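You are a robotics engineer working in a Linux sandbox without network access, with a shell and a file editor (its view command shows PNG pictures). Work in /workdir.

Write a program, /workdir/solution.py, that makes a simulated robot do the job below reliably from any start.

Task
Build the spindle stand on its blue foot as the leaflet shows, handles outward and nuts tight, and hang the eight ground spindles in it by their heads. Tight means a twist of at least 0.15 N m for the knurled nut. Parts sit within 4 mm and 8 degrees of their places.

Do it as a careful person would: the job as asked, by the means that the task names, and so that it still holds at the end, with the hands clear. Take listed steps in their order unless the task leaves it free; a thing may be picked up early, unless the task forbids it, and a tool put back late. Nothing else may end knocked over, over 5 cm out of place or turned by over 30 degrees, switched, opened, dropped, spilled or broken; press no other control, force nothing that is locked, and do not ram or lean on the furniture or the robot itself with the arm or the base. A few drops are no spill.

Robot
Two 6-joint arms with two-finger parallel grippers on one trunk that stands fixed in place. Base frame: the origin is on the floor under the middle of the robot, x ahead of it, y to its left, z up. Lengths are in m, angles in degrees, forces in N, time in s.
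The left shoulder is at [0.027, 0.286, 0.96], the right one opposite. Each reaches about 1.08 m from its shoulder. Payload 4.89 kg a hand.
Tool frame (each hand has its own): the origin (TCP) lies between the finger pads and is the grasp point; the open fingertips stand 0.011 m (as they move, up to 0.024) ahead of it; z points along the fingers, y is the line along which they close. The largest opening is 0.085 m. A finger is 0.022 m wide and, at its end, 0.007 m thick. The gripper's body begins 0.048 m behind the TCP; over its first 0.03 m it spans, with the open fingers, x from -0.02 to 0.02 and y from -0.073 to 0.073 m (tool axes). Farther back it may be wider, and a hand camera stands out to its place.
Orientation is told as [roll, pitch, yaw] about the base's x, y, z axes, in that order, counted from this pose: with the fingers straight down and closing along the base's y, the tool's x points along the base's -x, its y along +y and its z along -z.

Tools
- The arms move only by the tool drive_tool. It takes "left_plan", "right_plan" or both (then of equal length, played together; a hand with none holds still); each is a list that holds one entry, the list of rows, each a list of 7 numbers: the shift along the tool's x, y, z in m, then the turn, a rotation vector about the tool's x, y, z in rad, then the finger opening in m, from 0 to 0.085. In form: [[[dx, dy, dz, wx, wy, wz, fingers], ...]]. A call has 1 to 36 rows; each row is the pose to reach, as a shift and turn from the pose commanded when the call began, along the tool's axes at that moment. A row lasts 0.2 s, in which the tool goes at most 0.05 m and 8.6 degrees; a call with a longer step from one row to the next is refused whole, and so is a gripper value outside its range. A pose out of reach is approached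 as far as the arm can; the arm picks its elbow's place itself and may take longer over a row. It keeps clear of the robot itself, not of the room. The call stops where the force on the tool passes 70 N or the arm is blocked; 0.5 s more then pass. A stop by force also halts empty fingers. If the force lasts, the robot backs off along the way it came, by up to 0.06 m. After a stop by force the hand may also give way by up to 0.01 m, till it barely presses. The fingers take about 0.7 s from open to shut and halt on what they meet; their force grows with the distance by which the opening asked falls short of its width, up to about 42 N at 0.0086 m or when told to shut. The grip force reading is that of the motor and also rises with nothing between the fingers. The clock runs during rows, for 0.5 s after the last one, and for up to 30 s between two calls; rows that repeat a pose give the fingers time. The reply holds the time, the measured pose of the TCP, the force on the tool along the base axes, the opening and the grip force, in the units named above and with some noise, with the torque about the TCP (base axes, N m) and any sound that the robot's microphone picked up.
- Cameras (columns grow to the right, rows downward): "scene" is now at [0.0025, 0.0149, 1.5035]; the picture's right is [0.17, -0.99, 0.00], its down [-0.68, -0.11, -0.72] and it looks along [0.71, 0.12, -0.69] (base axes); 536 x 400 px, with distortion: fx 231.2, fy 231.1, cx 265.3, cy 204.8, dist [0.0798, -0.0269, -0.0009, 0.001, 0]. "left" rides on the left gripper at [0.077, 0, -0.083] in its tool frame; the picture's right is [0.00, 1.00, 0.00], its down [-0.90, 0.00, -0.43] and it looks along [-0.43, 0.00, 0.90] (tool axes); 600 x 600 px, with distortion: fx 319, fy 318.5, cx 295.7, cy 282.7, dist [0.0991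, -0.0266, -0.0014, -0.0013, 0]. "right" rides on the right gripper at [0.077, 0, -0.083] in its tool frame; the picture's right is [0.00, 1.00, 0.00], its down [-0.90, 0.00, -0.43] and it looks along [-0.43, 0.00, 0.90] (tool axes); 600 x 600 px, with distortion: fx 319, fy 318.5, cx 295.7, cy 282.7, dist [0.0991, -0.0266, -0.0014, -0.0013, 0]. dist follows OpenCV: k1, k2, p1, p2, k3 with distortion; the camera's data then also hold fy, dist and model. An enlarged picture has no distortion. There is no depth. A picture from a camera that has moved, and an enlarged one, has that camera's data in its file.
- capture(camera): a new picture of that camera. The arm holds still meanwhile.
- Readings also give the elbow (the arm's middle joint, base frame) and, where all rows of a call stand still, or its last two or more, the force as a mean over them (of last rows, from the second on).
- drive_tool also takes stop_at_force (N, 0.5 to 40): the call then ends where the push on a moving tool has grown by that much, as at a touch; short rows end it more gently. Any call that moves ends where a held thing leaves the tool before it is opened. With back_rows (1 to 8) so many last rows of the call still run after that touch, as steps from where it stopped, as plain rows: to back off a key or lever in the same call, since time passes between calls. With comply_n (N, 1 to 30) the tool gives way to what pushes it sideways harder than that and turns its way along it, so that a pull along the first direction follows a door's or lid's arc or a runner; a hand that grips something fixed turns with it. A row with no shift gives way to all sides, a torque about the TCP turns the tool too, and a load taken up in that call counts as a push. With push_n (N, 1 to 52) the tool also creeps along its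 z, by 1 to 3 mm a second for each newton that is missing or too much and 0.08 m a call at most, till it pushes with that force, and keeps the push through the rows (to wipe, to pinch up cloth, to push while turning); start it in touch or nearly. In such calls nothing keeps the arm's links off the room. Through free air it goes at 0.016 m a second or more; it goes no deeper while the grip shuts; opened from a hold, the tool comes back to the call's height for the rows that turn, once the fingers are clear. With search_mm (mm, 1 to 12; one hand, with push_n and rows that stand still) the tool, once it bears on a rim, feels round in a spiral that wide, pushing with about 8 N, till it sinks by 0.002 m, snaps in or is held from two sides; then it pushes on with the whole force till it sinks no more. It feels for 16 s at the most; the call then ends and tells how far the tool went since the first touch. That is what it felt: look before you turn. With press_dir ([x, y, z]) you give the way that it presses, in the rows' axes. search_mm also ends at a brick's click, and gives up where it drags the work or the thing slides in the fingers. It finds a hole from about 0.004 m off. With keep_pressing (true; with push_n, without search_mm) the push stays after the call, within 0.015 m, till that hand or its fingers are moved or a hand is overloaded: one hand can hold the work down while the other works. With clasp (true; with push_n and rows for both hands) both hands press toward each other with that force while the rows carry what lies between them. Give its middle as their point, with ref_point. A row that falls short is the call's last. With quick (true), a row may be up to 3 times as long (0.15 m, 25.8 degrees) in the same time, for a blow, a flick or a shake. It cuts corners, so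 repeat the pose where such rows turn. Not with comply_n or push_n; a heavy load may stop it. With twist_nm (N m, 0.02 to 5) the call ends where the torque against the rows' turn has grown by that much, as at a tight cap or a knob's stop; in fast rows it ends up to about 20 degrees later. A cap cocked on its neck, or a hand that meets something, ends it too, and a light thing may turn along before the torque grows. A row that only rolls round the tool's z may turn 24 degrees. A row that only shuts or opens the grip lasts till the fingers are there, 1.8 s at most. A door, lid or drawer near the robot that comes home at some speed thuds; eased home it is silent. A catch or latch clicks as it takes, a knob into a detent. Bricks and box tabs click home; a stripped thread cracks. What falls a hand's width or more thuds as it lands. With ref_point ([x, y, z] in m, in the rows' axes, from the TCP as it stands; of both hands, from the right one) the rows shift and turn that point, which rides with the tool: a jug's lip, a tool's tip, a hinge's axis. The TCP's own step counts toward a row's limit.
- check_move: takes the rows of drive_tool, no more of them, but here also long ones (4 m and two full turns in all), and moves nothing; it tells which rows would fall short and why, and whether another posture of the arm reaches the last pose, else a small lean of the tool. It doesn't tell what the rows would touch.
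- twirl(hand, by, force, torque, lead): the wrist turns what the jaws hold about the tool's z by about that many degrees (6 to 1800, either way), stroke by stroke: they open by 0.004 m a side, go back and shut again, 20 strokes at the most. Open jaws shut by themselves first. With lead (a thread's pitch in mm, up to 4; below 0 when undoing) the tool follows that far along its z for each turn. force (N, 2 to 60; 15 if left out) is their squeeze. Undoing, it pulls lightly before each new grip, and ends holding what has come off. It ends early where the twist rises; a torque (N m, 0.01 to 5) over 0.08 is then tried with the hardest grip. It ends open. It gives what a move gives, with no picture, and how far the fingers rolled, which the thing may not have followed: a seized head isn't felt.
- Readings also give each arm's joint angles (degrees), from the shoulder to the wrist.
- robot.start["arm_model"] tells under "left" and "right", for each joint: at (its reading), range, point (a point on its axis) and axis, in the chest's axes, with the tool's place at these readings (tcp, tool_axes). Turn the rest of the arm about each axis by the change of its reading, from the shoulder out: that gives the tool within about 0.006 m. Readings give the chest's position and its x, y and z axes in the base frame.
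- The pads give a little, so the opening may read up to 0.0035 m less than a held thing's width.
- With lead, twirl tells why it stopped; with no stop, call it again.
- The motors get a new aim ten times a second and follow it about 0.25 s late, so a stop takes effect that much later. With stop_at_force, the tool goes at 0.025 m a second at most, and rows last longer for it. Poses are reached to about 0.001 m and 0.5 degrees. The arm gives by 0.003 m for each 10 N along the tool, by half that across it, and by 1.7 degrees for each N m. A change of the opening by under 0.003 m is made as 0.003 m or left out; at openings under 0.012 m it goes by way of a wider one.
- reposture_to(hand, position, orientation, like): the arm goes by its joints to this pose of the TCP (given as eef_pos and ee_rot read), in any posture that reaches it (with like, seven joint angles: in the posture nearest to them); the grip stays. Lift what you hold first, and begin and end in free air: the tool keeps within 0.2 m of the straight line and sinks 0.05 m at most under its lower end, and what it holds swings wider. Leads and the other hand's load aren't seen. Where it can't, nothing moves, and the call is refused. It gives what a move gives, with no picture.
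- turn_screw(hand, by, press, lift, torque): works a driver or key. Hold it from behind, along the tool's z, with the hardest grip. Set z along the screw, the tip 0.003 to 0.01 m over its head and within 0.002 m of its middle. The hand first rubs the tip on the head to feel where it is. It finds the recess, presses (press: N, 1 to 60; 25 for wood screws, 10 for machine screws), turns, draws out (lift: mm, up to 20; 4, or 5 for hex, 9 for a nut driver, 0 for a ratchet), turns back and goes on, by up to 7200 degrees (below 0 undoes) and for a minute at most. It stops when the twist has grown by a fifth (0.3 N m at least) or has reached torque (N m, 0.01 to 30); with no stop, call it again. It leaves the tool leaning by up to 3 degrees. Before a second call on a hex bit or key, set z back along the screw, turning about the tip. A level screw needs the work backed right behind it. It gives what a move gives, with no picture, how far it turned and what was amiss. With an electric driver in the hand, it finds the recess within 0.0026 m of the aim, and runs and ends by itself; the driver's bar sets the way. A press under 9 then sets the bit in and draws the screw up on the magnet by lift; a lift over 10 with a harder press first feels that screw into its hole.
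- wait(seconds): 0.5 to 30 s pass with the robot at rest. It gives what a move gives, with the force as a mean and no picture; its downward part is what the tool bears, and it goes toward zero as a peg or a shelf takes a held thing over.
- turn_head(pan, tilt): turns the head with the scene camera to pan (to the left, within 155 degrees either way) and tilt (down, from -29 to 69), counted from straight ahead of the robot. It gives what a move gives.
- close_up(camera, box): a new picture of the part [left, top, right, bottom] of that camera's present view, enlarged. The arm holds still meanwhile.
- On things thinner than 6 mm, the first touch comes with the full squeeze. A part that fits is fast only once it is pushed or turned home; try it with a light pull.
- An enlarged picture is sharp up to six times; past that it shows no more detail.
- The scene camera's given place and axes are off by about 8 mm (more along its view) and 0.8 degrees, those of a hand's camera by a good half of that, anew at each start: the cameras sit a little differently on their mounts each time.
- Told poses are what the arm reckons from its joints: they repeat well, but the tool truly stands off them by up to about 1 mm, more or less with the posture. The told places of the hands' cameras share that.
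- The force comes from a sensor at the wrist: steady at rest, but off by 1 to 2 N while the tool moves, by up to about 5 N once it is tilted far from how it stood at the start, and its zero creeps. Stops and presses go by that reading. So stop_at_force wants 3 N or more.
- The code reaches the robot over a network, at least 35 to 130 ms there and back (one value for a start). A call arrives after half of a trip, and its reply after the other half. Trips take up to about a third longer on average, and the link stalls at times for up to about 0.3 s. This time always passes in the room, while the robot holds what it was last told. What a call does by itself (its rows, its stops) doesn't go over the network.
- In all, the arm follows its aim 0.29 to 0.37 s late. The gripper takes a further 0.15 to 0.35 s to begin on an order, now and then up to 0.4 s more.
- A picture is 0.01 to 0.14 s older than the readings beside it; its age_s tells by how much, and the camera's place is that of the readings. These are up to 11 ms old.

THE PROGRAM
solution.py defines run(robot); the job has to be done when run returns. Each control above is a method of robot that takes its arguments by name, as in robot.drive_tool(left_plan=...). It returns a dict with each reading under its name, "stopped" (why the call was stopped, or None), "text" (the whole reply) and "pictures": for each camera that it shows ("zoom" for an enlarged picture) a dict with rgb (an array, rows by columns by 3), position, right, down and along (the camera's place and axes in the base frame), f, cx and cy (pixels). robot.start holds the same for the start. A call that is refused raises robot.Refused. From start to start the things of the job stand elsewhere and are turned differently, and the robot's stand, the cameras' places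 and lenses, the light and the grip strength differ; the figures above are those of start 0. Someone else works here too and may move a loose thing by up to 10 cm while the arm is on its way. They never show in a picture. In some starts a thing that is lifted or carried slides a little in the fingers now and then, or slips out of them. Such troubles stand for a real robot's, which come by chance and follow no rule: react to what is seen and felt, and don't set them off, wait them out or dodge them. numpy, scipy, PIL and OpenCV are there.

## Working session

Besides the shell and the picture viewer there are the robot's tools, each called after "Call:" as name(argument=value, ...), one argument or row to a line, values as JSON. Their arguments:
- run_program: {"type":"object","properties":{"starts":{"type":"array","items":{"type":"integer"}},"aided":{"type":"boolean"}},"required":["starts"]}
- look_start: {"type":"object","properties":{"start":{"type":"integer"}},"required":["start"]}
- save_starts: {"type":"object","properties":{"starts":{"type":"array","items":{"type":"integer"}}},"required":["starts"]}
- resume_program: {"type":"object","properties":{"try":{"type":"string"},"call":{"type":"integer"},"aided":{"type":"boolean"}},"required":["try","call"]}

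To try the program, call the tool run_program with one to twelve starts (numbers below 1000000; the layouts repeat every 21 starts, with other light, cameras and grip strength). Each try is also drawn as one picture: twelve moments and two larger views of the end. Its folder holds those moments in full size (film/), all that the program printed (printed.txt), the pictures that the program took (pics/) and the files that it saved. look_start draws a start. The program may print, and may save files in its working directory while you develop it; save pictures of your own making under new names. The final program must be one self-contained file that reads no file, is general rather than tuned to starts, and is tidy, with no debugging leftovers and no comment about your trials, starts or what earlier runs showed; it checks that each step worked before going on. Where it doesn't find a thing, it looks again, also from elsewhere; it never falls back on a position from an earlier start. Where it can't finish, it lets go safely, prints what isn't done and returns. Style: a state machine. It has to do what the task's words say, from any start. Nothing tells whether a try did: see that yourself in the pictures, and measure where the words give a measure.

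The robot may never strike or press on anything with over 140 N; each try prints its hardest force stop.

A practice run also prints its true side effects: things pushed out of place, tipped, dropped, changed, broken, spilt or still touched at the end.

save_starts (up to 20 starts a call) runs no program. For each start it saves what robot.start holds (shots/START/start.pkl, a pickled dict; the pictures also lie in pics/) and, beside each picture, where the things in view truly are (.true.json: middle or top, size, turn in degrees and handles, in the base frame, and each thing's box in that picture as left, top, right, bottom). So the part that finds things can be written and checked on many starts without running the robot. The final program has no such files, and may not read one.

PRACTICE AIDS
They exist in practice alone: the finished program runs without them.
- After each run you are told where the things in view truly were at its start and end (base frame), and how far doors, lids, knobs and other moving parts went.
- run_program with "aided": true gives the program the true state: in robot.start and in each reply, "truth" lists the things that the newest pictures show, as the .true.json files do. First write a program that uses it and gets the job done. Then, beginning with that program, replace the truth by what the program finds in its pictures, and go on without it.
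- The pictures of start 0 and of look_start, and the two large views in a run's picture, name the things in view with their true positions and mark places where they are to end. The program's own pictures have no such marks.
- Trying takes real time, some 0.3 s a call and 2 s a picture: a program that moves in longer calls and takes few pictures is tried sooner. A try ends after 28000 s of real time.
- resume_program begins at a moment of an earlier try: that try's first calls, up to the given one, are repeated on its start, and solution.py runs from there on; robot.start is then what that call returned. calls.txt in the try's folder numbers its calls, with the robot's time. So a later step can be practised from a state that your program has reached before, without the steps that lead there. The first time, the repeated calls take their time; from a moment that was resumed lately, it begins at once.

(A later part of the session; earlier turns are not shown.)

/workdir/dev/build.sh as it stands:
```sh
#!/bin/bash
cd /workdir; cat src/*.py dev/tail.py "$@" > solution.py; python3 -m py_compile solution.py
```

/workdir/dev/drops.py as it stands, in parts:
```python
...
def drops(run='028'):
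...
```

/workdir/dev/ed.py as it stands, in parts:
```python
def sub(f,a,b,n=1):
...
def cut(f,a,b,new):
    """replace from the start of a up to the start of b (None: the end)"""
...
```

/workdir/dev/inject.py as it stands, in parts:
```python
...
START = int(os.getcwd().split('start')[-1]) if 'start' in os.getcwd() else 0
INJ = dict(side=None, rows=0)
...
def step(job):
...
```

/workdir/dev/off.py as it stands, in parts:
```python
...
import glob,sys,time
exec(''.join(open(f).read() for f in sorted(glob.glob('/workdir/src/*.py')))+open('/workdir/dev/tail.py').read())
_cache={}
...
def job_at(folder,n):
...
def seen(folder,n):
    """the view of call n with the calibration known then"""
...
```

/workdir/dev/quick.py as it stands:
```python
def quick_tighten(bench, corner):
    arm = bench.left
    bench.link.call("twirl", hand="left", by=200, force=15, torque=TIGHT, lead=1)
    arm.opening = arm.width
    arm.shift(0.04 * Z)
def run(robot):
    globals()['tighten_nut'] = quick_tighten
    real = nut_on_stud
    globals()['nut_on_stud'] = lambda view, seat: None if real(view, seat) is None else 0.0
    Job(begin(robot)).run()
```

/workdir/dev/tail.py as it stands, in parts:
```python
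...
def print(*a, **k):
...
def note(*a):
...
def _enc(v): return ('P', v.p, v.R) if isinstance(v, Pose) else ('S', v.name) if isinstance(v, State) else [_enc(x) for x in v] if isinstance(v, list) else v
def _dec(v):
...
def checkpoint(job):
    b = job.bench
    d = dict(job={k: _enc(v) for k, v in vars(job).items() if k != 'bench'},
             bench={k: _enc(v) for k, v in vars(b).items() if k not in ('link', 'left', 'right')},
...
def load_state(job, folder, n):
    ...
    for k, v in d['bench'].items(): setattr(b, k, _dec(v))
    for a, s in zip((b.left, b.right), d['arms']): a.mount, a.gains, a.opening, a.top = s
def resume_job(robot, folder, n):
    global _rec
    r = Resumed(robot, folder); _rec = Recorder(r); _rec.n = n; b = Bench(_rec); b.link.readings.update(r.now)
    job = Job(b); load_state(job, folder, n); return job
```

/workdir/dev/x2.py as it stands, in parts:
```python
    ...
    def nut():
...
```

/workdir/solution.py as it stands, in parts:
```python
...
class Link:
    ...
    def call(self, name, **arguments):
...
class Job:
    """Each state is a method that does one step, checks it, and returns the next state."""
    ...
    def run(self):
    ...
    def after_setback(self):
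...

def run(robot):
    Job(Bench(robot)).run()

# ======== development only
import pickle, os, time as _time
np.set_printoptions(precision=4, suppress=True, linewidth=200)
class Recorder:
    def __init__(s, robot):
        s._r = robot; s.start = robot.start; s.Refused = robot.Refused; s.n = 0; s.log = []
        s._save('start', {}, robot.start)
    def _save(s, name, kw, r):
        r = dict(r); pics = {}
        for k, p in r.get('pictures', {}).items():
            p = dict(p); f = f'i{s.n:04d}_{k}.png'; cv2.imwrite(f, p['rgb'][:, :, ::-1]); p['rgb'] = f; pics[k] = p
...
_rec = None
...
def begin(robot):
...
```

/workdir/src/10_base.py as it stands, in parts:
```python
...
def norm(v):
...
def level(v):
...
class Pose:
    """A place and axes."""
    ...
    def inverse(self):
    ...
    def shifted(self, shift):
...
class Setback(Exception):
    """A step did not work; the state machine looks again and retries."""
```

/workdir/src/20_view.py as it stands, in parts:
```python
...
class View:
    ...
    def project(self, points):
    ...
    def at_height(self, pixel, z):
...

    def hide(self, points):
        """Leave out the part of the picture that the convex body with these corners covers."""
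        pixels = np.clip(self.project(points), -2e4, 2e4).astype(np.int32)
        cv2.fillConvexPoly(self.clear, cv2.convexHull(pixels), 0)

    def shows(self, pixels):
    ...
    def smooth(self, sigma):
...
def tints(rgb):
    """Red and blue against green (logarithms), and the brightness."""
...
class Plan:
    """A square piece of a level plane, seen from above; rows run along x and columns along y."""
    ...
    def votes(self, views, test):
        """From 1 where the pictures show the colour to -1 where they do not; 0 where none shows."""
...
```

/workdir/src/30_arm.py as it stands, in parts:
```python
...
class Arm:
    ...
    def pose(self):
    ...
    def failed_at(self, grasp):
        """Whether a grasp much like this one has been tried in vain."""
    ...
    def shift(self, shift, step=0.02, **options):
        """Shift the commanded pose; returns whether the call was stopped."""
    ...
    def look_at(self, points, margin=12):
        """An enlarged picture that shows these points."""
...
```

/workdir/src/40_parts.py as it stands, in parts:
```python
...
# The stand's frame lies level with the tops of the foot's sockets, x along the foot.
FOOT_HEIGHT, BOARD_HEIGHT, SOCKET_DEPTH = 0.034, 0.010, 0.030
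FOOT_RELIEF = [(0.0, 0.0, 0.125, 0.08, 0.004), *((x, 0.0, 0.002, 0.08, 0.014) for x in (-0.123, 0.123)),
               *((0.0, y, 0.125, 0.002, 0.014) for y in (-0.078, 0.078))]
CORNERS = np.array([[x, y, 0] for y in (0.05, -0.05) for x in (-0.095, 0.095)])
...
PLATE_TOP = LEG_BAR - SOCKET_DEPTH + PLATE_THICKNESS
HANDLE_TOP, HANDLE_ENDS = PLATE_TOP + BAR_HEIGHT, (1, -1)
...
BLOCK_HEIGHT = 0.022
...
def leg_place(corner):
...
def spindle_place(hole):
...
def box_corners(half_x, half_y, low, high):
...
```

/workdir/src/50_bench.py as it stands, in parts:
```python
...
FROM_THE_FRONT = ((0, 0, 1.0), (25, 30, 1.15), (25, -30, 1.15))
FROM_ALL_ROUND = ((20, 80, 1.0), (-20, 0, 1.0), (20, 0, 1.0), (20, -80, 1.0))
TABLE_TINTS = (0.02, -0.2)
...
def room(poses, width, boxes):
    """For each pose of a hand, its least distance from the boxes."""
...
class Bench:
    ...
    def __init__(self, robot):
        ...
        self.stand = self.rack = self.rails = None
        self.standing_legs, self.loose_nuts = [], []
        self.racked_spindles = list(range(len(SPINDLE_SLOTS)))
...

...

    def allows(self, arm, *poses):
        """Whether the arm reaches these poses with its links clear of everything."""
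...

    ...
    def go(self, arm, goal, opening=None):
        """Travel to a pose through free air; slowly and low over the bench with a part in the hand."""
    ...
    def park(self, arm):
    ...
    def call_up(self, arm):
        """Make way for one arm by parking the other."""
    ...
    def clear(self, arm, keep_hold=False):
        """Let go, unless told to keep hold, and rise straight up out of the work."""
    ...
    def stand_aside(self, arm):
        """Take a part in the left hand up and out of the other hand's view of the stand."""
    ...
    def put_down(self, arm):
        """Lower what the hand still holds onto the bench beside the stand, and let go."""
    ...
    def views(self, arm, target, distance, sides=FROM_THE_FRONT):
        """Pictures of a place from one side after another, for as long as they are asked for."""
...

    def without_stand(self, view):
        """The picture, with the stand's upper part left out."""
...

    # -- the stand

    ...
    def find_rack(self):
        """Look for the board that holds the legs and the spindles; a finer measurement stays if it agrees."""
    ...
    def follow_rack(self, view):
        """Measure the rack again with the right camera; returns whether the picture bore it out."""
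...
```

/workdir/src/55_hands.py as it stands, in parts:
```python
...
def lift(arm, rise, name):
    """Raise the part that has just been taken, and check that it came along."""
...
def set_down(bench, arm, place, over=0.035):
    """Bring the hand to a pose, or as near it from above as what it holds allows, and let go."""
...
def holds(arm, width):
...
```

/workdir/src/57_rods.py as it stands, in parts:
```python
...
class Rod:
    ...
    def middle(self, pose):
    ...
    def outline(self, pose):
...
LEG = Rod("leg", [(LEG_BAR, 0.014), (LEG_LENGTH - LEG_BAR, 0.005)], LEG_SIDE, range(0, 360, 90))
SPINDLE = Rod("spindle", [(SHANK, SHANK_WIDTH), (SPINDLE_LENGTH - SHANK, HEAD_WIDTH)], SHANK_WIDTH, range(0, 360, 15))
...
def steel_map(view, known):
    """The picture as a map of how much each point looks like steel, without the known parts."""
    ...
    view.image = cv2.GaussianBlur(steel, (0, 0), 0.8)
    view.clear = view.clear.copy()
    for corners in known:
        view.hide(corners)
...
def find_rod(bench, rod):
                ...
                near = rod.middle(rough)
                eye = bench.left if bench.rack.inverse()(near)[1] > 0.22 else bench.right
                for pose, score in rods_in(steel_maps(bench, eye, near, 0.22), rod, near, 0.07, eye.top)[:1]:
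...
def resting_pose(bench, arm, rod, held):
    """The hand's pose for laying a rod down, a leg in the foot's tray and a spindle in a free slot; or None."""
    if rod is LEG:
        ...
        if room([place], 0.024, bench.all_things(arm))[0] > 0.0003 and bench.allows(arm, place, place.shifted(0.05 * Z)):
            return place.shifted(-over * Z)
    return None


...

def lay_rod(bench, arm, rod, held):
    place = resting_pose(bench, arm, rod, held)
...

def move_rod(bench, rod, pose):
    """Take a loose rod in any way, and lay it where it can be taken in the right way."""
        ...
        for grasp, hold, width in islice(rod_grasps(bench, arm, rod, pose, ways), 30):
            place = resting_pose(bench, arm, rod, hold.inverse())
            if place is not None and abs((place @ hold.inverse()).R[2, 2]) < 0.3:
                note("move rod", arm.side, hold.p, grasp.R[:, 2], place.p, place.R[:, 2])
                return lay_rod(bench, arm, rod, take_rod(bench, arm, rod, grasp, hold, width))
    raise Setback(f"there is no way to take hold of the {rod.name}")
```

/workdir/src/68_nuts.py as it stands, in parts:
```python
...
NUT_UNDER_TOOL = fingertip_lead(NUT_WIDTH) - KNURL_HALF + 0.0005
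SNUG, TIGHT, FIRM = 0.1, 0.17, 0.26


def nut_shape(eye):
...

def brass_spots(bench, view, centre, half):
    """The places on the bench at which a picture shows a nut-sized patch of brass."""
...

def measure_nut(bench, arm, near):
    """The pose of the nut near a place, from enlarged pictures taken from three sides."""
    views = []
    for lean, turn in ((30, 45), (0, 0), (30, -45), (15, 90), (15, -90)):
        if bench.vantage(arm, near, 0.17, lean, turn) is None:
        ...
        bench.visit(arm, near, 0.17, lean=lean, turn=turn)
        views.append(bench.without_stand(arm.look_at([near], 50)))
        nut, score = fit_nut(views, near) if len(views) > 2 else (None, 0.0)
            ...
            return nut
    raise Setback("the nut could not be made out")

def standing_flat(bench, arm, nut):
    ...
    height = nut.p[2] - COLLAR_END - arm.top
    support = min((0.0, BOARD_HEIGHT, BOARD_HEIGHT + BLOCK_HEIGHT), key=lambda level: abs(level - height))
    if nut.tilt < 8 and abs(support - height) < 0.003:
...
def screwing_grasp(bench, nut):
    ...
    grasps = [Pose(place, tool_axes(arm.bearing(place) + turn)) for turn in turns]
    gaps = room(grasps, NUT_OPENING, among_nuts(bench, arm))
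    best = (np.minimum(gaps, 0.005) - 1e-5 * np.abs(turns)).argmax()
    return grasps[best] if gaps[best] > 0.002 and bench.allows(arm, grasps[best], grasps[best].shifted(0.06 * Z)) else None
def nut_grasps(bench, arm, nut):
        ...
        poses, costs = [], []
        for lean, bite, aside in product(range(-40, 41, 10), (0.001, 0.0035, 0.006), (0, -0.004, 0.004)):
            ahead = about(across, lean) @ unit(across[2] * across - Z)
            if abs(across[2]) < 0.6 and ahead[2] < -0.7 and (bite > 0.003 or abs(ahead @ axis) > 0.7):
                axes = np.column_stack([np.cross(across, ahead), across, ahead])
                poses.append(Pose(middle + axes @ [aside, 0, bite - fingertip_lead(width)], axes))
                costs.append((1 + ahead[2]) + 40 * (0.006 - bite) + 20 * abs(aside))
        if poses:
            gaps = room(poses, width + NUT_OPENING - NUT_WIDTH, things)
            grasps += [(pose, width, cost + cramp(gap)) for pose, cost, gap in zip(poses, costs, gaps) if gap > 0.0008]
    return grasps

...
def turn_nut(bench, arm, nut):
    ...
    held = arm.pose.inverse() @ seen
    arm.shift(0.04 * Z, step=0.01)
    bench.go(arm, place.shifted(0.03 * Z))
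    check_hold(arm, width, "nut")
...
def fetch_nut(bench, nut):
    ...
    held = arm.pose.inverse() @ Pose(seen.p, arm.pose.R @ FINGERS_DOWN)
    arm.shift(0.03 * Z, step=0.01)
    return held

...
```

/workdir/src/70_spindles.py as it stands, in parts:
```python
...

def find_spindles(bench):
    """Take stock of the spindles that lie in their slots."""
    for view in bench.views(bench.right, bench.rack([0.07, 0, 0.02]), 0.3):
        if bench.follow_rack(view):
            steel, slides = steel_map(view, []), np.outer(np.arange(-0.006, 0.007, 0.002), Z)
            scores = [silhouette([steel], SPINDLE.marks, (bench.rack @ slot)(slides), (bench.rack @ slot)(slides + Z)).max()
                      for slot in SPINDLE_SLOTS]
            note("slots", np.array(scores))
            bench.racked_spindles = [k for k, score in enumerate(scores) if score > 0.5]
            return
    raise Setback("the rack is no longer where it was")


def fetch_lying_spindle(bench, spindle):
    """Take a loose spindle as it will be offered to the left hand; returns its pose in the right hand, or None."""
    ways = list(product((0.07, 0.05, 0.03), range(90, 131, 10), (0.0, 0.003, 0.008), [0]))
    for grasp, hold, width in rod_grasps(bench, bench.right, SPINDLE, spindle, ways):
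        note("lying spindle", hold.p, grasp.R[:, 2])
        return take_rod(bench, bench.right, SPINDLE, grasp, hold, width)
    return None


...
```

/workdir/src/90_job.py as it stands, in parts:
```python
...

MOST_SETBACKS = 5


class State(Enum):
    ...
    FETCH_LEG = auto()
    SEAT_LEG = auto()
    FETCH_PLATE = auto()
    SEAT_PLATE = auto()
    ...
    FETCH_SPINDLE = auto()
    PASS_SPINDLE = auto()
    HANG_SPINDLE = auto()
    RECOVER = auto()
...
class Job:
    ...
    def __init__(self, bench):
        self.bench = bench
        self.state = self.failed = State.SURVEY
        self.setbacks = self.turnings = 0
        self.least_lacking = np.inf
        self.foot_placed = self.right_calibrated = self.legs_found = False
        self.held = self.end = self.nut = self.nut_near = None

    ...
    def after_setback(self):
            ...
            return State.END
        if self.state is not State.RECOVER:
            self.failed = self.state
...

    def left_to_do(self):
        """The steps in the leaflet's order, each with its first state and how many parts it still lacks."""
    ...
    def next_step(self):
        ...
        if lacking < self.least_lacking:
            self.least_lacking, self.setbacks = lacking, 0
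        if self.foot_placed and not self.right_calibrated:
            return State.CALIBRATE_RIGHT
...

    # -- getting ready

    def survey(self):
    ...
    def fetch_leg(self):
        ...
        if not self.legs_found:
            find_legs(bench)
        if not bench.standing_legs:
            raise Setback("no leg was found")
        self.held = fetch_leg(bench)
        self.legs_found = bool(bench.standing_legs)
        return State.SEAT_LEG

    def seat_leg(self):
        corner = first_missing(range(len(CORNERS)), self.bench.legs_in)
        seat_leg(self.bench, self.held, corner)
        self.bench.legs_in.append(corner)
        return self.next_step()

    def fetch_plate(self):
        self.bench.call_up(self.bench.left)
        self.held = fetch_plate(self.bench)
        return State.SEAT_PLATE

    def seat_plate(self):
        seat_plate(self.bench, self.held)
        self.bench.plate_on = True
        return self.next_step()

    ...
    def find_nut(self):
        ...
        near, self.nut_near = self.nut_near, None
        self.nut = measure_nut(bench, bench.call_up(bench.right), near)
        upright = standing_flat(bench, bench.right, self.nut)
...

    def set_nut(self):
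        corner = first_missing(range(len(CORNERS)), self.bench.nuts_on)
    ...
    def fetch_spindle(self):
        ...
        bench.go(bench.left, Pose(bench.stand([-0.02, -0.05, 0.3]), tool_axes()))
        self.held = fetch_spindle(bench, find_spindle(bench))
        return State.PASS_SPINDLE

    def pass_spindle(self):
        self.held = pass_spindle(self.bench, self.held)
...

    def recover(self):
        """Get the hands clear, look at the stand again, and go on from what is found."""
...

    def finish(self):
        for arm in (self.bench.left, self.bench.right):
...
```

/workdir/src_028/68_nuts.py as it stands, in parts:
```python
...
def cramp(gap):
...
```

```bash
cd /workdir && python3 - <<'E'
exec(open('dev/ed.py').read())
# bench
cut('50_bench.py','    def without_stand(self, view):','    # -- the stand','')
sub('50_bench.py','''    def allows(self, arm, *poses):''','''    def nearer_arm(self, place):
        """The arm that works at a place: the right one at the rack, the left one at the stand."""
        return self.left if self.rack.inverse()(place)[1] > 0.22 else self.right

    def allows(self, arm, *poses):''')
sub('50_bench.py','self.standing_legs, self.loose_nuts = [], []','self.standing_legs, self.loose_nuts, self.false_nuts = [], [], []')
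sub('57_rods.py','eye = bench.left if bench.rack.inverse()(near)[1] > 0.22 else bench.right','eye = bench.nearer_arm(near)')
sub('20_view.py','''    def hide(self, points):
        """Leave out the part of the picture that the convex body with these corners covers."""
        pixels = np.clip(self.project(points), -2e4, 2e4).astype(np.int32)
        cv2.fillConvexPoly(self.clear, cv2.convexHull(pixels), 0)
''','''    def covered(self, points):
        """The part of the picture that the convex body with these corners covers."""
        pixels = np.clip(self.project(points), -2e4, 2e4).astype(np.int32)
        return cv2.fillConvexPoly(np.zeros_like(self.clear), cv2.convexHull(pixels), 1) > 0

    def hide(self, points):
        self.clear = self.clear * ~self.covered(points)
''')
sub('57_rods.py','    view.clear = view.clear.copy()\n','')
# nuts
cut('68_nuts.py','def brass_spots(bench, view, centre, half):','def measure_nut(bench, arm, near):','''def for_nuts(bench, view):
    """The picture, with the plate's yellow made grey and the nuts on their studs left out."""
    red, blue, _ = tints(view.smooth(1))
    plate = view.covered(bench.stand(box_corners(0.12, 0.076, PLATE_TOP - 0.012, PLATE_TOP + 0.005))) & (red - blue < 1.08)
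    view.image[plate] = view.image[plate].mean(-1, keepdims=True)
    for corner in bench.nuts_on:
        view.hide(nut_seat(bench.stand, corner)(box_corners(0.015, 0.015, -0.013, 0.012)))
    return view


def brass_spots(bench, view, centre, half):
    """The places on the bench or on the plate at which a picture shows a nut-sized patch of brass."""
    plan = Plan(at_height(centre, bench.top + 0.018), half, 0.002)
    brass = (plan.votes([for_nuts(bench, view)], is_brass) > 0).astype(np.float32)
    filled, spots = cv2.GaussianBlur(brass, (0, 0), 3), []
    off_table = np.abs(plan.points[..., 0] - bench.rack.p[0]) > 0.22
    filled[off_table | (cv2.dilate(cv2.blur(brass, (25, 25)), np.ones((15, 15))) > 0.6)] = 0
    while filled.max() > 0.4 and len(spots) < 8:
        low = plan.points.reshape(-1, 3)[filled.argmax()]
        high = view.at_height(view.project(low), bench.stand.p[2] + HANDLE_TOP)
        spots.append(high if (np.abs(bench.stand.inverse()(high))[:2] < [0.11, 0.064]).all() else low)
        filled[np.linalg.norm(plan.points - low, axis=-1) < 0.019] = 0
    return spots


def survey_nuts(bench):
    """Look for the loose nuts: on and round the rack, then farther off."""
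    missing = len(CORNERS) - len(bench.nuts_on)
    bench.loose_nuts = []
    for arm, target, sides in ((bench.right, bench.rack([-0.06, 0, 0]), FROM_THE_FRONT),
                               (bench.left, bench.stand([0, -0.03, 0]), FROM_THE_FRONT + FROM_LOW_DOWN),
                               (bench.right, bench.rack([0.08, -0.05, 0]), FROM_ALL_ROUND),
                               (bench.left, bench.stand([-0.05, 0.08, 0]), FROM_ALL_ROUND)):
        for view in bench.views(bench.call_up(arm), target, 0.33, sides):
            if arm is bench.right:
                bench.follow_rack(view)
            for spot in brass_spots(bench, view, target, 0.3):
                if all(norm(level(spot - nut.p)) > 0.018 for nut in bench.loose_nuts + bench.false_nuts):
                    bench.loose_nuts.append(Pose(spot))
            note("nuts", [nut.p for nut in bench.loose_nuts])
            if len(bench.loose_nuts) >= missing:
                return
        if bench.loose_nuts:
            return
    bench.false_nuts = []
    raise Setback("no nut was found")


''')
sub('68_nuts.py','''    for lean, turn in ((30, 45), (0, 0), (30, -45), (15, 90), (15, -90)):''','''    for lean, turn in ((30, 45), (0, 0), (30, -45), (15, 90), (15, -90), (45, 0), (45, 25), (45, -25)):''')
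sub('68_nuts.py','bench.without_stand(arm.look_at([near], 50))','for_nuts(bench, arm.look_at([near], 50))')
sub('68_nuts.py','''    raise Setback("the nut could not be made out")''','''    bench.false_nuts.append(Pose(near))
    raise Setback("the nut could not be made out")''')
sub('68_nuts.py','''    support = min((0.0, BOARD_HEIGHT, BOARD_HEIGHT + BLOCK_HEIGHT), key=lambda level: abs(level - height))''','''    support = min((0.0, TRAY_FLOOR, BOARD_HEIGHT, BOARD_HEIGHT + BLOCK_HEIGHT, FOOT_HEIGHT + PLATE_TOP),
                  key=lambda level: abs(level - height))''')
sub('40_parts.py','FOOT_HEIGHT, BOARD_HEIGHT, SOCKET_DEPTH = 0.034, 0.010, 0.030','FOOT_HEIGHT, TRAY_FLOOR, BOARD_HEIGHT, SOCKET_DEPTH = 0.034, 0.004, 0.010, 0.030')
sub('40_parts.py','FOOT_RELIEF = [(0.0, 0.0, 0.125, 0.08, 0.004),','FOOT_RELIEF = [(0.0, 0.0, 0.125, 0.08, TRAY_FLOOR),')
sub('50_bench.py','FROM_ALL_ROUND = (','FROM_LOW_DOWN = ((55, 0, 1.0),)\nFROM_ALL_ROUND = (')
sub('68_nuts.py','''    gaps = room(grasps, NUT_OPENING, among_nuts(bench, arm))
    best''','''    gaps = room(grasps, NUT_OPENING, among_nuts(bench, arm)) * [not arm.failed_at(grasp) for grasp in grasps]
    best''')
sub('68_nuts.py','''product(range(-40, 41, 10), (0.001, 0.0035, 0.006), (0, -0.004, 0.004)):''','''product(range(-60, 61, 10), (0.001, 0.0035, 0.006), (0, -0.004, 0.004)):''')
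sub('68_nuts.py','''ahead[2] < -0.7 and (bite''','''ahead[2] < -0.45 and (bite''')
sub('68_nuts.py','''costs.append((1 + ahead[2]) + 40 * (0.006 - bite) + 20 * abs(aside))''','''costs.append((1 + ahead[2]) + 20 * (ahead[2] > STEEP) + 40 * (0.006 - bite) + 20 * abs(aside))''')
sub('68_nuts.py','''            grasps += [(pose, width, cost + cramp(gap)) for pose, cost, gap in zip(poses, costs, gaps) if gap > 0.0008]''','''            grasps += [(pose, width, cost + cramp(gap)) for pose, cost, gap in zip(poses, costs, gaps)
                       if gap > 0.0008 and not arm.failed_at(pose)]''')
sub('68_nuts.py','SNUG, TIGHT, FIRM = 0.1, 0.17, 0.26\n','SNUG, TIGHT, FIRM = 0.1, 0.17, 0.26\nSTEEP = -0.7\n')
sub('68_nuts.py','''    arm.shift(0.04 * Z, step=0.01)
    bench.go(arm, place.shifted(0.03 * Z))''','''    lift(arm, 0.04 * (Z if grasp.R[2, 2] < STEEP else -grasp.R[:, 2]), "nut")
    bench.go(arm, place.shifted(0.03 * Z))''')
sub('68_nuts.py','''    arm.shift(0.03 * Z, step=0.01)
    return held''','''    lift(arm, 0.03 * Z, "nut")
    return held''')
E
grep -n "without_stand\|\.clear = \|\.clear\[" src/*.py; grep -n "def reaches" -A2 src/30_arm.py; grep -n "reaches(" src/*.py
```

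```text
src/20_view.py:17:        self.clear = np.ones(self.image.shape[:2], np.uint8)
src/20_view.py:53:        self.clear = self.clear * ~self.covered(points)
157:    def reaches(self, *goals):
158-        return all(self.posture(goal) is not None for goal in goals)
159-
src/30_arm.py:157:    def reaches(self, *goals):
src/60_foot.py:15:    return abs(wrap(stand.yaw + 90)) < 25 and bench.left.reaches(plate_hold(stand), *above)
```

```bash
cd /workdir && python3 - <<'E'
exec(open('dev/ed.py').read())
f='90_job.py'
sub(f,'MOST_SETBACKS = 5\n','MOST_SETBACKS, MOST_TURNINGS = 7, 4\n')
sub(f,'    SEAT_LEG = auto()\n','    PICK_UP_LEG = auto()\n    SEAT_LEG = auto()\n')
sub(f,'    PASS_SPINDLE = auto()\n','    PICK_UP_SPINDLE = auto()\n    PASS_SPINDLE = auto()\n')
sub(f,'''        self.state = self.failed = State.SURVEY
        self.setbacks = self.turnings = 0
''','''        self.state = State.SURVEY
        self.failures, self.turnings = [], 0
''')
cut(f,'        if self.state is not State.RECOVER:','    def left_to_do(self):','''        self.failures.append(self.failures[-1] if self.state is State.RECOVER else self.state)
        self.turnings = 0
        return State.RECOVER if len(self.failures) <= MOST_SETBACKS else State.GIVE_UP

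''')
sub(f,'''            self.least_lacking, self.setbacks = lacking, 0
''','''            self.least_lacking, self.failures, self.turnings = lacking, [], 0
            self.bench.left.failed_grasps, self.bench.right.failed_grasps = [], []
''')
sub(f,'''    # -- getting ready
''','''    def count_turning(self, name):
        self.turnings += 1
        if self.turnings > MOST_TURNINGS:
            raise Setback(f"the {name} would not come to lie as it should")

    # -- getting ready
''')
cut(f,'''            find_legs(bench)
''','    def seat_leg(self):','''            find_legs(bench)
            self.legs_found = True
            if len(bench.standing_legs) + len(bench.legs_in) < len(CORNERS):
                return State.PICK_UP_LEG
        if not bench.standing_legs:
            raise Setback("no leg was found")
        self.held = fetch_leg(bench)
        return State.SEAT_LEG

    def pick_up_leg(self):
        """Take a leg that lies about; where it lies badly, lay it down elsewhere first."""
        leg = find_rod(self.bench, LEG)
        if leg is None:
            return State.FETCH_LEG
        self.held = fetch_lying_leg(self.bench, leg)
        if self.held is not None:
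            return State.SEAT_LEG
        self.count_turning("leg")
        move_rod(self.bench, LEG, leg)
        return State.PICK_UP_LEG

''')
cut(f,'''        self.nut = measure_nut(bench, bench.call_up(bench.right), near)''','''    def set_nut(self):''','''        self.turner = bench.call_up(bench.nearer_arm(near))
        self.nut = measure_nut(bench, self.turner, near)
        upright = standing_flat(bench, self.turner, self.nut)
        if upright is None or screwing_grasp(bench, upright) is None:
            return State.TURN_NUT
        self.nut = upright
        return State.FETCH_NUT

    def turn_nut(self):
        self.count_turning("nut")
        self.nut_near = turn_nut(self.bench, self.turner, self.nut)
        return State.FIND_NUT

    def fetch_nut(self):
        self.bench.call_up(self.bench.left)
        self.held = fetch_nut(self.bench, self.nut)
        return State.SET_NUT

''')
sub(f,'self.held = self.end = self.nut = self.nut_near = None','self.held = self.end = self.nut = self.nut_near = self.turner = None')
cut(f,'''        self.held = fetch_spindle(bench, find_spindle(bench))''','    def pass_spindle(self):','''        find_spindles(bench)
        astray = len(bench.racked_spindles) + len(bench.spindles_in) < len(HOLES)
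        # After setbacks, a spindle that lies about and the next one in the rack are tried by turns.
        if not bench.racked_spindles or astray and len(self.failures) % 2:
            return State.PICK_UP_SPINDLE
        self.held = fetch_spindle(bench)
        return State.PASS_SPINDLE

    def pick_up_spindle(self):
        """Take a spindle that lies about; where it lies badly, lay it into the rack first."""
        spindle = find_rod(self.bench, SPINDLE)
        if spindle is None:
            raise Setback("a spindle was not found")
        self.held = fetch_lying_spindle(self.bench, spindle)
        if self.held is not None:
            return State.PASS_SPINDLE
        self.count_turning("spindle")
        move_rod(self.bench, SPINDLE, spindle)
        return State.FETCH_SPINDLE

''')
cut(f,'    def recover(self):','    def finish(self):','''    def empty_hand(self, arm):
        """Lay down what a hand carries: a leg or a spindle where it can be taken again, else where it came from."""
        bench, failed = self.bench, self.failures[-1]
        if arm.opening or arm.width < 0.003 or failed in (State.PLACE_FOOT, State.TIGHTEN_NUT):
            return
        if norm(arm.pose.p - arm.last_grasp.p) > 0.01:
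            bench.clear(arm, keep_hold=True)
            rod = {State.SEAT_LEG: LEG, State.HANG_SPINDLE: SPINDLE}.get(failed)
            try:
                set_down(bench, arm, resting_pose(bench, arm, rod, self.held) if rod else arm.last_grasp)
            except Setback:
                bench.put_down(arm)

    def recover(self):
        """Get the hands clear, look at the stand again, and go on from what is found."""
        bench, failed, self.legs_found = self.bench, self.failures[-1], False
        side, width = CARRYING.get(failed, (None, 0.0))
        carrier = getattr(bench, side) if side and holds(getattr(bench, side), width) else None
        if self.failures.count(failed) % 2 == 0:
            carrier = None
        for arm in (bench.left, bench.right):
            if arm is not carrier:
                self.empty_hand(arm)
            bench.clear(arm, keep_hold=arm is carrier)
        if failed is State.SURVEY:
            return State.SURVEY
        if not self.right_calibrated:
            bench.call_up(bench.left)
            measure_foot(bench)
            return State.PLACE_FOOT
        if carrier is None:
            bench.call_up(bench.right)
            bench.find_rack()
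            review_stand(bench, bench.call_up(bench.left))
            return self.next_step()
        if carrier is bench.left:
            bench.stand_aside(carrier)
            locate_stand(bench, bench.right)
            bench.park(bench.right)
        return failed

    def give_up(self):
        print("Not done:", ", ".join(f"{count} x {name}" for _, name, count in self.left_to_do() if count) or "the last check")
        for arm in (self.bench.left, self.bench.right):
            self.empty_hand(arm)
        return State.FINISH

''')
f='57_rods.py'
sub(f,'''    """The hand's pose for laying a rod down, a leg in the foot's tray and a spindle in a free slot; or None."""''','''    """The hand's pose for laying a rod down: a leg in the foot's tray, a spindle in a free slot."""''')
sub(f,'''            return place.shifted(-over * Z)
    return None
''','''            return place.shifted(-over * Z)
    raise Setback(f"there is no place to lay the {rod.name} down")
''')
cut(f,'def lay_rod(bench, arm, rod, held):','def move_rod(bench, rod, pose):','')
cut(f,'''            place = resting_pose(bench, arm, rod, hold.inverse())''','''    raise Setback(f"there is no way to take hold of the {rod.name}")''','''            try:
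                place = resting_pose(bench, arm, rod, hold.inverse())
            except Setback:
                continue
            if abs((place @ hold.inverse()).R[2, 2]) < 0.3:
                note("move rod", arm.side, hold.p, grasp.R[:, 2], place.p, place.R[:, 2])
                held = take_rod(bench, arm, rod, grasp, hold, width)
                return set_down(bench, arm, place @ hold.inverse() @ held.inverse())
''')
E
grep -n "self.failed\b\|self.setbacks" src/*.py dev/tail.py dev/inject.py
python3 - <<'E'
import re
s=open('/workdir/dev/tail.py').read()
s=s.replace("job={k: _enc(v) for k, v in vars(job).items() if k != 'bench'}","job={k: _enc(v) for k, v in vars(job).items() if k not in ('bench','turner')}, extra=[(_enc(a.last_grasp), a.load, _enc(a.failed_grasps)) for a in (b.left, b.right)], turner=job.turner and job.turner.side")
s=s.replace("    for a, s in zip((b.left, b.right), d['arms']): a.mount, a.gains, a.opening, a.top = s\n","    for a, s in zip((b.left, b.right), d['arms']): a.mount, a.gains, a.opening, a.top = s\n    for a, s in zip((b.left, b.right), d.get('extra', [])): a.last_grasp, a.load, a.failed_grasps = _dec(s[0]), s[1], _dec(s[2])\n    job.turner = getattr(b, d.get('turner') or 'right')\n    if 'failures' not in d['job']: job.failures = [job.failed] * job.setbacks\n")
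open('/workdir/dev/tail.py','w').write(s)
E
cat dev/r1.py
```

```text
exec(open('dev/off.py').read()); exec(open('dev/drops.py').read())
D=drops(); verbose='-v' in sys.argv; ims=[]
if not verbose: note=lambda *a:None
for i in [int(a) for a in sys.argv[1:] if a[0]!='-']:
    d=D[i]; rod=LEG if d['kind']=='leg' else SPINDLE; c=np.array(d['truth']['centre']); b=job_at(d['folder'],d['wide'][0]).bench
    T=[np.array(t['centre']) for n in d['wide'] for t in view(d['folder'],n).reply['truth'] if 'leg' in t['name'] or 'spindle' in t['name']]
    known=[(SPINDLE,b.rack@s) for s in SPINDLE_SLOTS]+[(LEG,p) for p in [b.rack@s for s in LEG_SLOTS]+[b.stand@leg_place(k) for k in range(4)]]+[(SPINDLE,b.stand@Pose(h+(PLATE_TOP-SHANK)*Z)) for h in HOLES]
    known=[r.outline(p) for r,p in known if any(norm(p(r.length/2*Z)-t)<0.004 for t in T)]
    for name,ns,cen,half in (('R',d['wide'][:3],b.rack([0.03,0.03,0]),0.27),('L',d['wide'][3:],b.stand.p,0.27),('C',d['close'],c,0.13)):
        vs=[seen(d['folder'],n) for n in ns]; t=time.time()
        p,s=rod_in([steel_map(v,known) for v in vs],rod,cen,half,b.top)
        print(i,d['kind'],name,f'off {norm(level(c-cen)):.2f}','true',c,d['truth']['tilt'],'|',p and ((p(rod.length/2*Z)-c)*1e3).round(1),p and f"t{p.tilt:.0f} {s:.2f}",f'{time.time()-t:.0f}s',flush=True)
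```

```bash
cd /workdir && cat > dev/r2.py <<'E'
exec(open('dev/off.py').read()); exec(open('dev/drops.py').read())
D=drops(); verbose='-v' in sys.argv; ims=[]
LOG=[]
note=lambda *a:LOG.append(a)
def take_rod(bench,arm,rod,grasp,hold,width): return hold.inverse()
def set_down(*a): pass
for i in [int(a) for a in sys.argv[1:] if a[0]!='-']:
    d=D[i]; rod=LEG if d['kind']=='leg' else SPINDLE; c=np.array(d['truth']['centre']); b=job_at(d['folder'],d['wide'][0]).bench
    T=[np.array(t['centre']) for n in d['wide'] for t in view(d['folder'],n).reply['truth'] if 'leg' in t['name'] or 'spindle' in t['name']]
    there=lambda r,p:any(norm(p(r.length/2*Z)-t)<0.005 for t in T)
    b.racked_spindles=[k for k,s in enumerate(SPINDLE_SLOTS) if there(SPINDLE,b.rack@s)]
    known=[(SPINDLE,b.rack@s) for s in SPINDLE_SLOTS]+[(LEG,p) for p in [b.rack@s for s in LEG_SLOTS]+[b.stand@leg_place(k) for k in range(4)]]+[(SPINDLE,b.stand@spindle_place(h)) for h in range(8)]
    known=[r.outline(p) for r,p in known if there(r,p)]
    vs=[seen(d['folder'],n) for n in d['close']]
    fits=rods_in([steel_map(v,known) for v in vs],rod,c,0.07,b.top)
    if not fits: print(i,'none'); continue
    p,s=fits[0]; LOG.clear(); t=time.time()
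    out=f"{i} {d['kind']} rack {b.rack.inverse()(c).round(3)} stand {b.stand.inverse()(c).round(3)} err {norm(rod.middle(p)-c)*1e3:.0f} s {s:.2f} dir {p.R[:,2].round(2)}"
    held=(fetch_lying_leg if rod is LEG else fetch_lying_spindle)(b,p)
    if held is None:
        try: move_rod(b,rod,p)
        except Setback as e: LOG.append(('FAIL',))
    print(out,'|',*[np.round(x,3) if isinstance(x,np.ndarray) else x for x in LOG[-1]],f'{time.time()-t:.0f}s',flush=True)
E
(python3 dev/r2.py 0 1 2 3 4 41 42 43 33 38 53 54 55 56 > /tmp/a.txt 2>&1 & python3 dev/r2.py 11 12 13 14 15 16 17 18 19 20 21 60 61 62 63 > /tmp/b.txt 2>&1; wait); cat /tmp/a.txt /tmp/b.txt
```

```text
0 leg rack [0.036 0.392 0.074] stand [-0.082  0.047  0.05 ] err 4 s 0.72 dir [-0.01  0.09  1.  ] | move rod left [-0.014  0.     0.078] [ 0.873 -0.043 -0.486] [0.706 0.126 0.763] [-0.     0.5   -0.866] 0s
1 leg rack [-0.003  0.148  0.023] stand [ 0.162  0.008 -0.001] err 1 s 0.82 dir [ 0.05  0.97 -0.24] | move rod right [-0.016  0.     0.067] [-0.003 -0.068 -0.998] [0.706 0.136 0.765] [ 0.    -0.174 -0.985] 0s
2 leg rack [-0.016  0.175  0.011] stand [ 0.135 -0.005 -0.013] err 4 s 0.75 dir [0.33 0.94 0.05] | lying leg [-0.02   0.     0.104] [-0.123 -0.358 -0.926] 0s
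3 leg rack [-0.087  0.16   0.008] stand [ 0.15  -0.076 -0.016] err 72 s 0.71 dir [0.32 0.95 0.06] | move rod right [-0.016  0.     0.07 ] [ 0.019  0.055 -0.998] [0.706 0.134 0.766] [ 0.  0. -1.] 0s
4 leg rack [0.107 0.127 0.019] stand [ 0.183  0.118 -0.005] err 3 s 0.52 dir [-0.49  0.85 -0.21] | move rod right [-0.016  0.     0.067] [ 0.018 -0.031 -0.999] [0.706 0.136 0.765] [ 0.    -0.174 -0.985] 0s
41 leg rack [-0.009  0.215  0.008] stand [ 0.086  0.017 -0.016] err 4 s 0.87 dir [-0.09  0.98 -0.15] | move rod left [-0.016  0.     0.027] [-0.002  0.023 -1.   ] [0.738 0.268 0.764] [-0.002 -0.174 -0.985] 0s
42 leg rack [ 0.001 -0.063  0.094] stand [0.364 0.029 0.07 ] err 2 s 0.39 dir [-0.02 -0.45  0.89] | move rod right [-0.014  0.     0.078] [ 0.012 -0.549 -0.836] [0.738 0.217 0.762] [ 0.006  0.5   -0.866] 0s
43 leg rack [ 0.002 -0.094  0.081] stand [0.395 0.031 0.057] err 35 s 0.41 dir [-0.05 -0.43  0.9 ] | move rod right [-0.014  0.     0.078] [ 0.023 -0.569 -0.822] [0.738 0.217 0.762] [ 0.006  0.5   -0.866] 0s
33 leg rack [-0.008  0.233  0.081] stand [0.077 0.053 0.057] err 55 s 0.73 dir [-0.01 -0.    1.  ] | move rod left [-0.014  0.     0.078] [ 0.007 -0.864 -0.504] [0.741 0.159 0.762] [ 0.001  0.5   -0.866] 0s
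38 leg rack [0.004 0.036 0.081] stand [0.266 0.004 0.057] err 56 s 0.78 dir [-0.02 -0.02  1.  ] | move rod right [-0.014  0.     0.078] [ 0.874  0.008 -0.486] [0.712 0.17  0.762] [-0.003  0.5   -0.866] 0s
53 spindle rack [0.01  0.391 0.135] stand [-0.072  0.033  0.111] err 2 s 0.70 dir [0.03 1.   0.  ] | move rod left [-0.021  0.     0.07 ] [ 0.     0.003 -1.   ] [0.876 0.032 0.81 ] [ 0.259  0.    -0.966] 3s
54 spindle rack [0.021 0.068 0.006] stand [ 0.251  0.045 -0.018] err 45 s 0.31 dir [-0.17 -0.77  0.62] | move rod left [-0.014  0.     0.078] [-0.03  -0.136 -0.99 ] [0.882 0.033 0.805] [ 0.259  0.    -0.966] 2s
55 spindle rack [0.101 0.059 0.025] stand [0.26  0.125 0.001] err 2 s 0.89 dir [0.93 0.35 0.05] | lying spindle [-0.016  0.     0.07 ] [ 0.045  0.017 -0.999] 0s
56 spindle rack [0.112 0.021 0.026] stand [0.298 0.136 0.002] err 1 s 0.90 dir [0.99 0.12 0.1 ] | lying spindle [-0.016  0.     0.07 ] [ 0.099  0.012 -0.995] 0s
11 spindle rack [0.089 0.111 0.019] stand [ 0.211  0.09  -0.005] err 8 s 0.67 dir [ 0.54  0.76 -0.36] | lying spindle [-0.022  0.     0.022] [-0.012 -0.017 -1.   ] 0s
12 spindle rack [0.089 0.124 0.018] stand [ 0.198  0.09  -0.006] err 2 s 0.84 dir [ 0.76  0.58 -0.29] | lying spindle [-0.014  0.     0.062] [ 0.18   0.137 -0.974] 0s
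13 spindle rack [0.07  0.139 0.004] stand [ 0.182  0.072 -0.02 ] err 2 s 0.83 dir [ 0.68  0.73 -0.1 ] | lying spindle [-0.022  0.     0.022] [ 0.346  0.015 -0.938] 0s
14 spindle rack [0.109 0.135 0.014] stand [ 0.188  0.111 -0.01 ] err 2 s 0.88 dir [ 0.85  0.48 -0.22] | lying spindle [-0.016  0.     0.067] [-0.038 -0.022 -0.999] 0s
15 spindle rack [0.029 0.122 0.008] stand [ 0.197  0.03  -0.016] err 84 s 0.80 dir [ 0.84  0.49 -0.22] | lying spindle [-0.016  0.     0.067] [-0.037 -0.022 -0.999] 0s
16 spindle rack [0.03  0.119 0.008] stand [ 0.201  0.031 -0.016] err 83 s 0.81 dir [ 0.84  0.49 -0.22] | lying spindle [-0.016  0.     0.067] [-0.044 -0.026 -0.999] 0s
17 spindle rack [0.086 0.192 0.004] stand [ 0.131  0.092 -0.02 ] err 62 s 0.64 dir [ 0.83  0.5  -0.22] | lying spindle [-0.016  0.     0.067] [-0.043 -0.026 -0.999] 0s
18 spindle rack [0.085 0.198 0.003] stand [ 0.125  0.091 -0.021] err 69 s 0.62 dir [ 0.83  0.5  -0.23] | lying spindle [-0.016  0.     0.067] [-0.047 -0.028 -0.998] 0s
19 spindle rack [0.049 0.152 0.01 ] stand [ 0.169  0.052 -0.014] err 64 s 0.81 dir [ 0.84  0.5  -0.21] | lying spindle [-0.016  0.     0.067] [-0.034 -0.02  -0.999] 0s
20 spindle rack [0.056 0.157 0.01 ] stand [ 0.165  0.06  -0.014] err 57 s 0.71 dir [ 0.84  0.49 -0.24] | lying spindle [-0.016  0.     0.067] [-0.06  -0.036 -0.998] 0s
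21 spindle rack [0.087 0.207 0.009] stand [ 0.117  0.094 -0.015] err 75 s 0.61 dir [ 0.83  0.51 -0.22] | lying spindle [-0.016  0.     0.067] [-0.039 -0.024 -0.999] 0s
60 spindle rack [0.157 0.293 0.006] stand [-0.009  0.112 -0.019] err 88 s 0.28 dir [-0.66 -0.22  0.72] | move rod left [-0.014  0.     0.078] [-0.169 -0.294 -0.941] [ 0.839 -0.04   0.804] [ 0.256  0.038 -0.966] 3s
61 spindle rack [0.286 0.365 0.033] stand [-0.099  0.23   0.008] err 4 s 0.68 dir [0.83 0.21 0.52] | move rod left [-0.015  0.     0.075] [ 0.191  0.049 -0.98 ] [ 0.835 -0.041  0.786] [ 0.338  0.05  -0.94 ] 3s
62 spindle rack [0.018 0.08  0.006] stand [ 0.221  0.007 -0.019] err 25 s 0.20 dir [ 0.08 -0.99  0.14] | move rod right [-0.015  0.     0.017] [-0.018  0.206 -0.978] [ 0.784 -0.049  0.79 ] [-0.086 -0.013 -0.996] 2s
63 spindle rack [0.061 0.128 0.013] stand [ 0.168  0.042 -0.012] err 5 s 0.76 dir [ 0.48  0.87 -0.02] | lying spindle [-0.016  0.     0.03 ] [-0.012 -0.021 -1.   ] 0s
```

```bash
cd /workdir && python3 - <<'E'
s=open('dev/inject.py').read()
s=s.replace("""    except Setback as e:
        print(f'{job.state.name}: {e}'); job.state = job.after_setback()""","""    except Exception as e:
        if not isinstance(e, Setback): note(__import__('traceback').format_exc())
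        print(f'{job.state.name}: {e}'); job.state = job.after_setback()""")
s+='''
def quick_tighten(bench, corner):
    arm = bench.left
    bench.link.call("twirl", hand="left", by=200, force=15, torque=TIGHT, lead=1)
    arm.opening = arm.width
    arm.shift(0.04 * Z)
def quick():
    globals()['tighten_nut'] = quick_tighten
    real = nut_on_stud
    globals()['nut_on_stud'] = lambda view, seat: None if real(view, seat) is None else 0.0
def skip(*names):
    real = Job.left_to_do
    Job.left_to_do = lambda self: [(s, n, 0 if n in names else c) for s, n, c in real(self)]
def campaign(job, sched, most=1500):
    """sched: state -> list of None or (side, lo, hi), used up one per visit"""
    rng = np.random.default_rng(START); n0 = _rec.n
    while job.state is not State.END and _rec.n - n0 < most:
        todo = sched.get(job.state)
        if todo and INJ['side'] is None:
            t = todo.pop(0)
            if t: INJ.update(side=t[0], rows=int(rng.integers(t[1], t[2]))); note('ARMED', INJ)
        was = job.state; step(job)
        if job.state is State.RECOVER or was in (State.SEAT_LEG, State.SEAT_PLATE, State.SEAT_HANDLE, State.SET_NUT, State.PASS_SPINDLE, State.HANG_SPINDLE): INJ['side'] = None
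    b = job.bench
    _b.print('RESULT', b.legs_in, b.plate_on, b.handles_on, b.nuts_on, b.spindles_in)
'''
open('dev/inject.py','w').write(s)
open('dev/x3.py','w').write('''def run(robot):
    job = Job(begin(robot)); S = State; L = 'left'; R = 'right'
    group = 'ABC'[START % 3]
    if group == 'A':
        skip('nut', 'spindle')
        campaign(job, {S.FETCH_LEG: [None, (L, 2, 24), None, None, (L, 8, 24)] if START % 2 else [(L, 8, 24), None, None, None, (L, 2, 24)], S.FETCH_PLATE: [(L, 12, 24)], S.FETCH_HANDLE: [(L, 5, 24)]}, 900)
    elif group == 'B':
        skip('spindle'); quick()
        campaign(job, {S.FETCH_PLATE: [(L, 18, 36)], S.FETCH_HANDLE: [None, (L, 5, 24)], S.SET_NUT: [(L, 9, 18), None, (L, 7, 16), None, (L, 4, 12)]}, 900)
    else:
        skip('nut')
        campaign(job, {S.FETCH_SPINDLE: [(R, 2, 18), None, None, None, None, (R, 5, 18)], S.HANG_SPINDLE: [None, (L, 2, 18), None, None, None, (L, 6, 20)]}, 900)
''')
E
dev/build.sh dev/inject.py dev/x3.py && python3 -c "
exec(open('/workdir/solution.py').read())"
```

```text
(no output)
```

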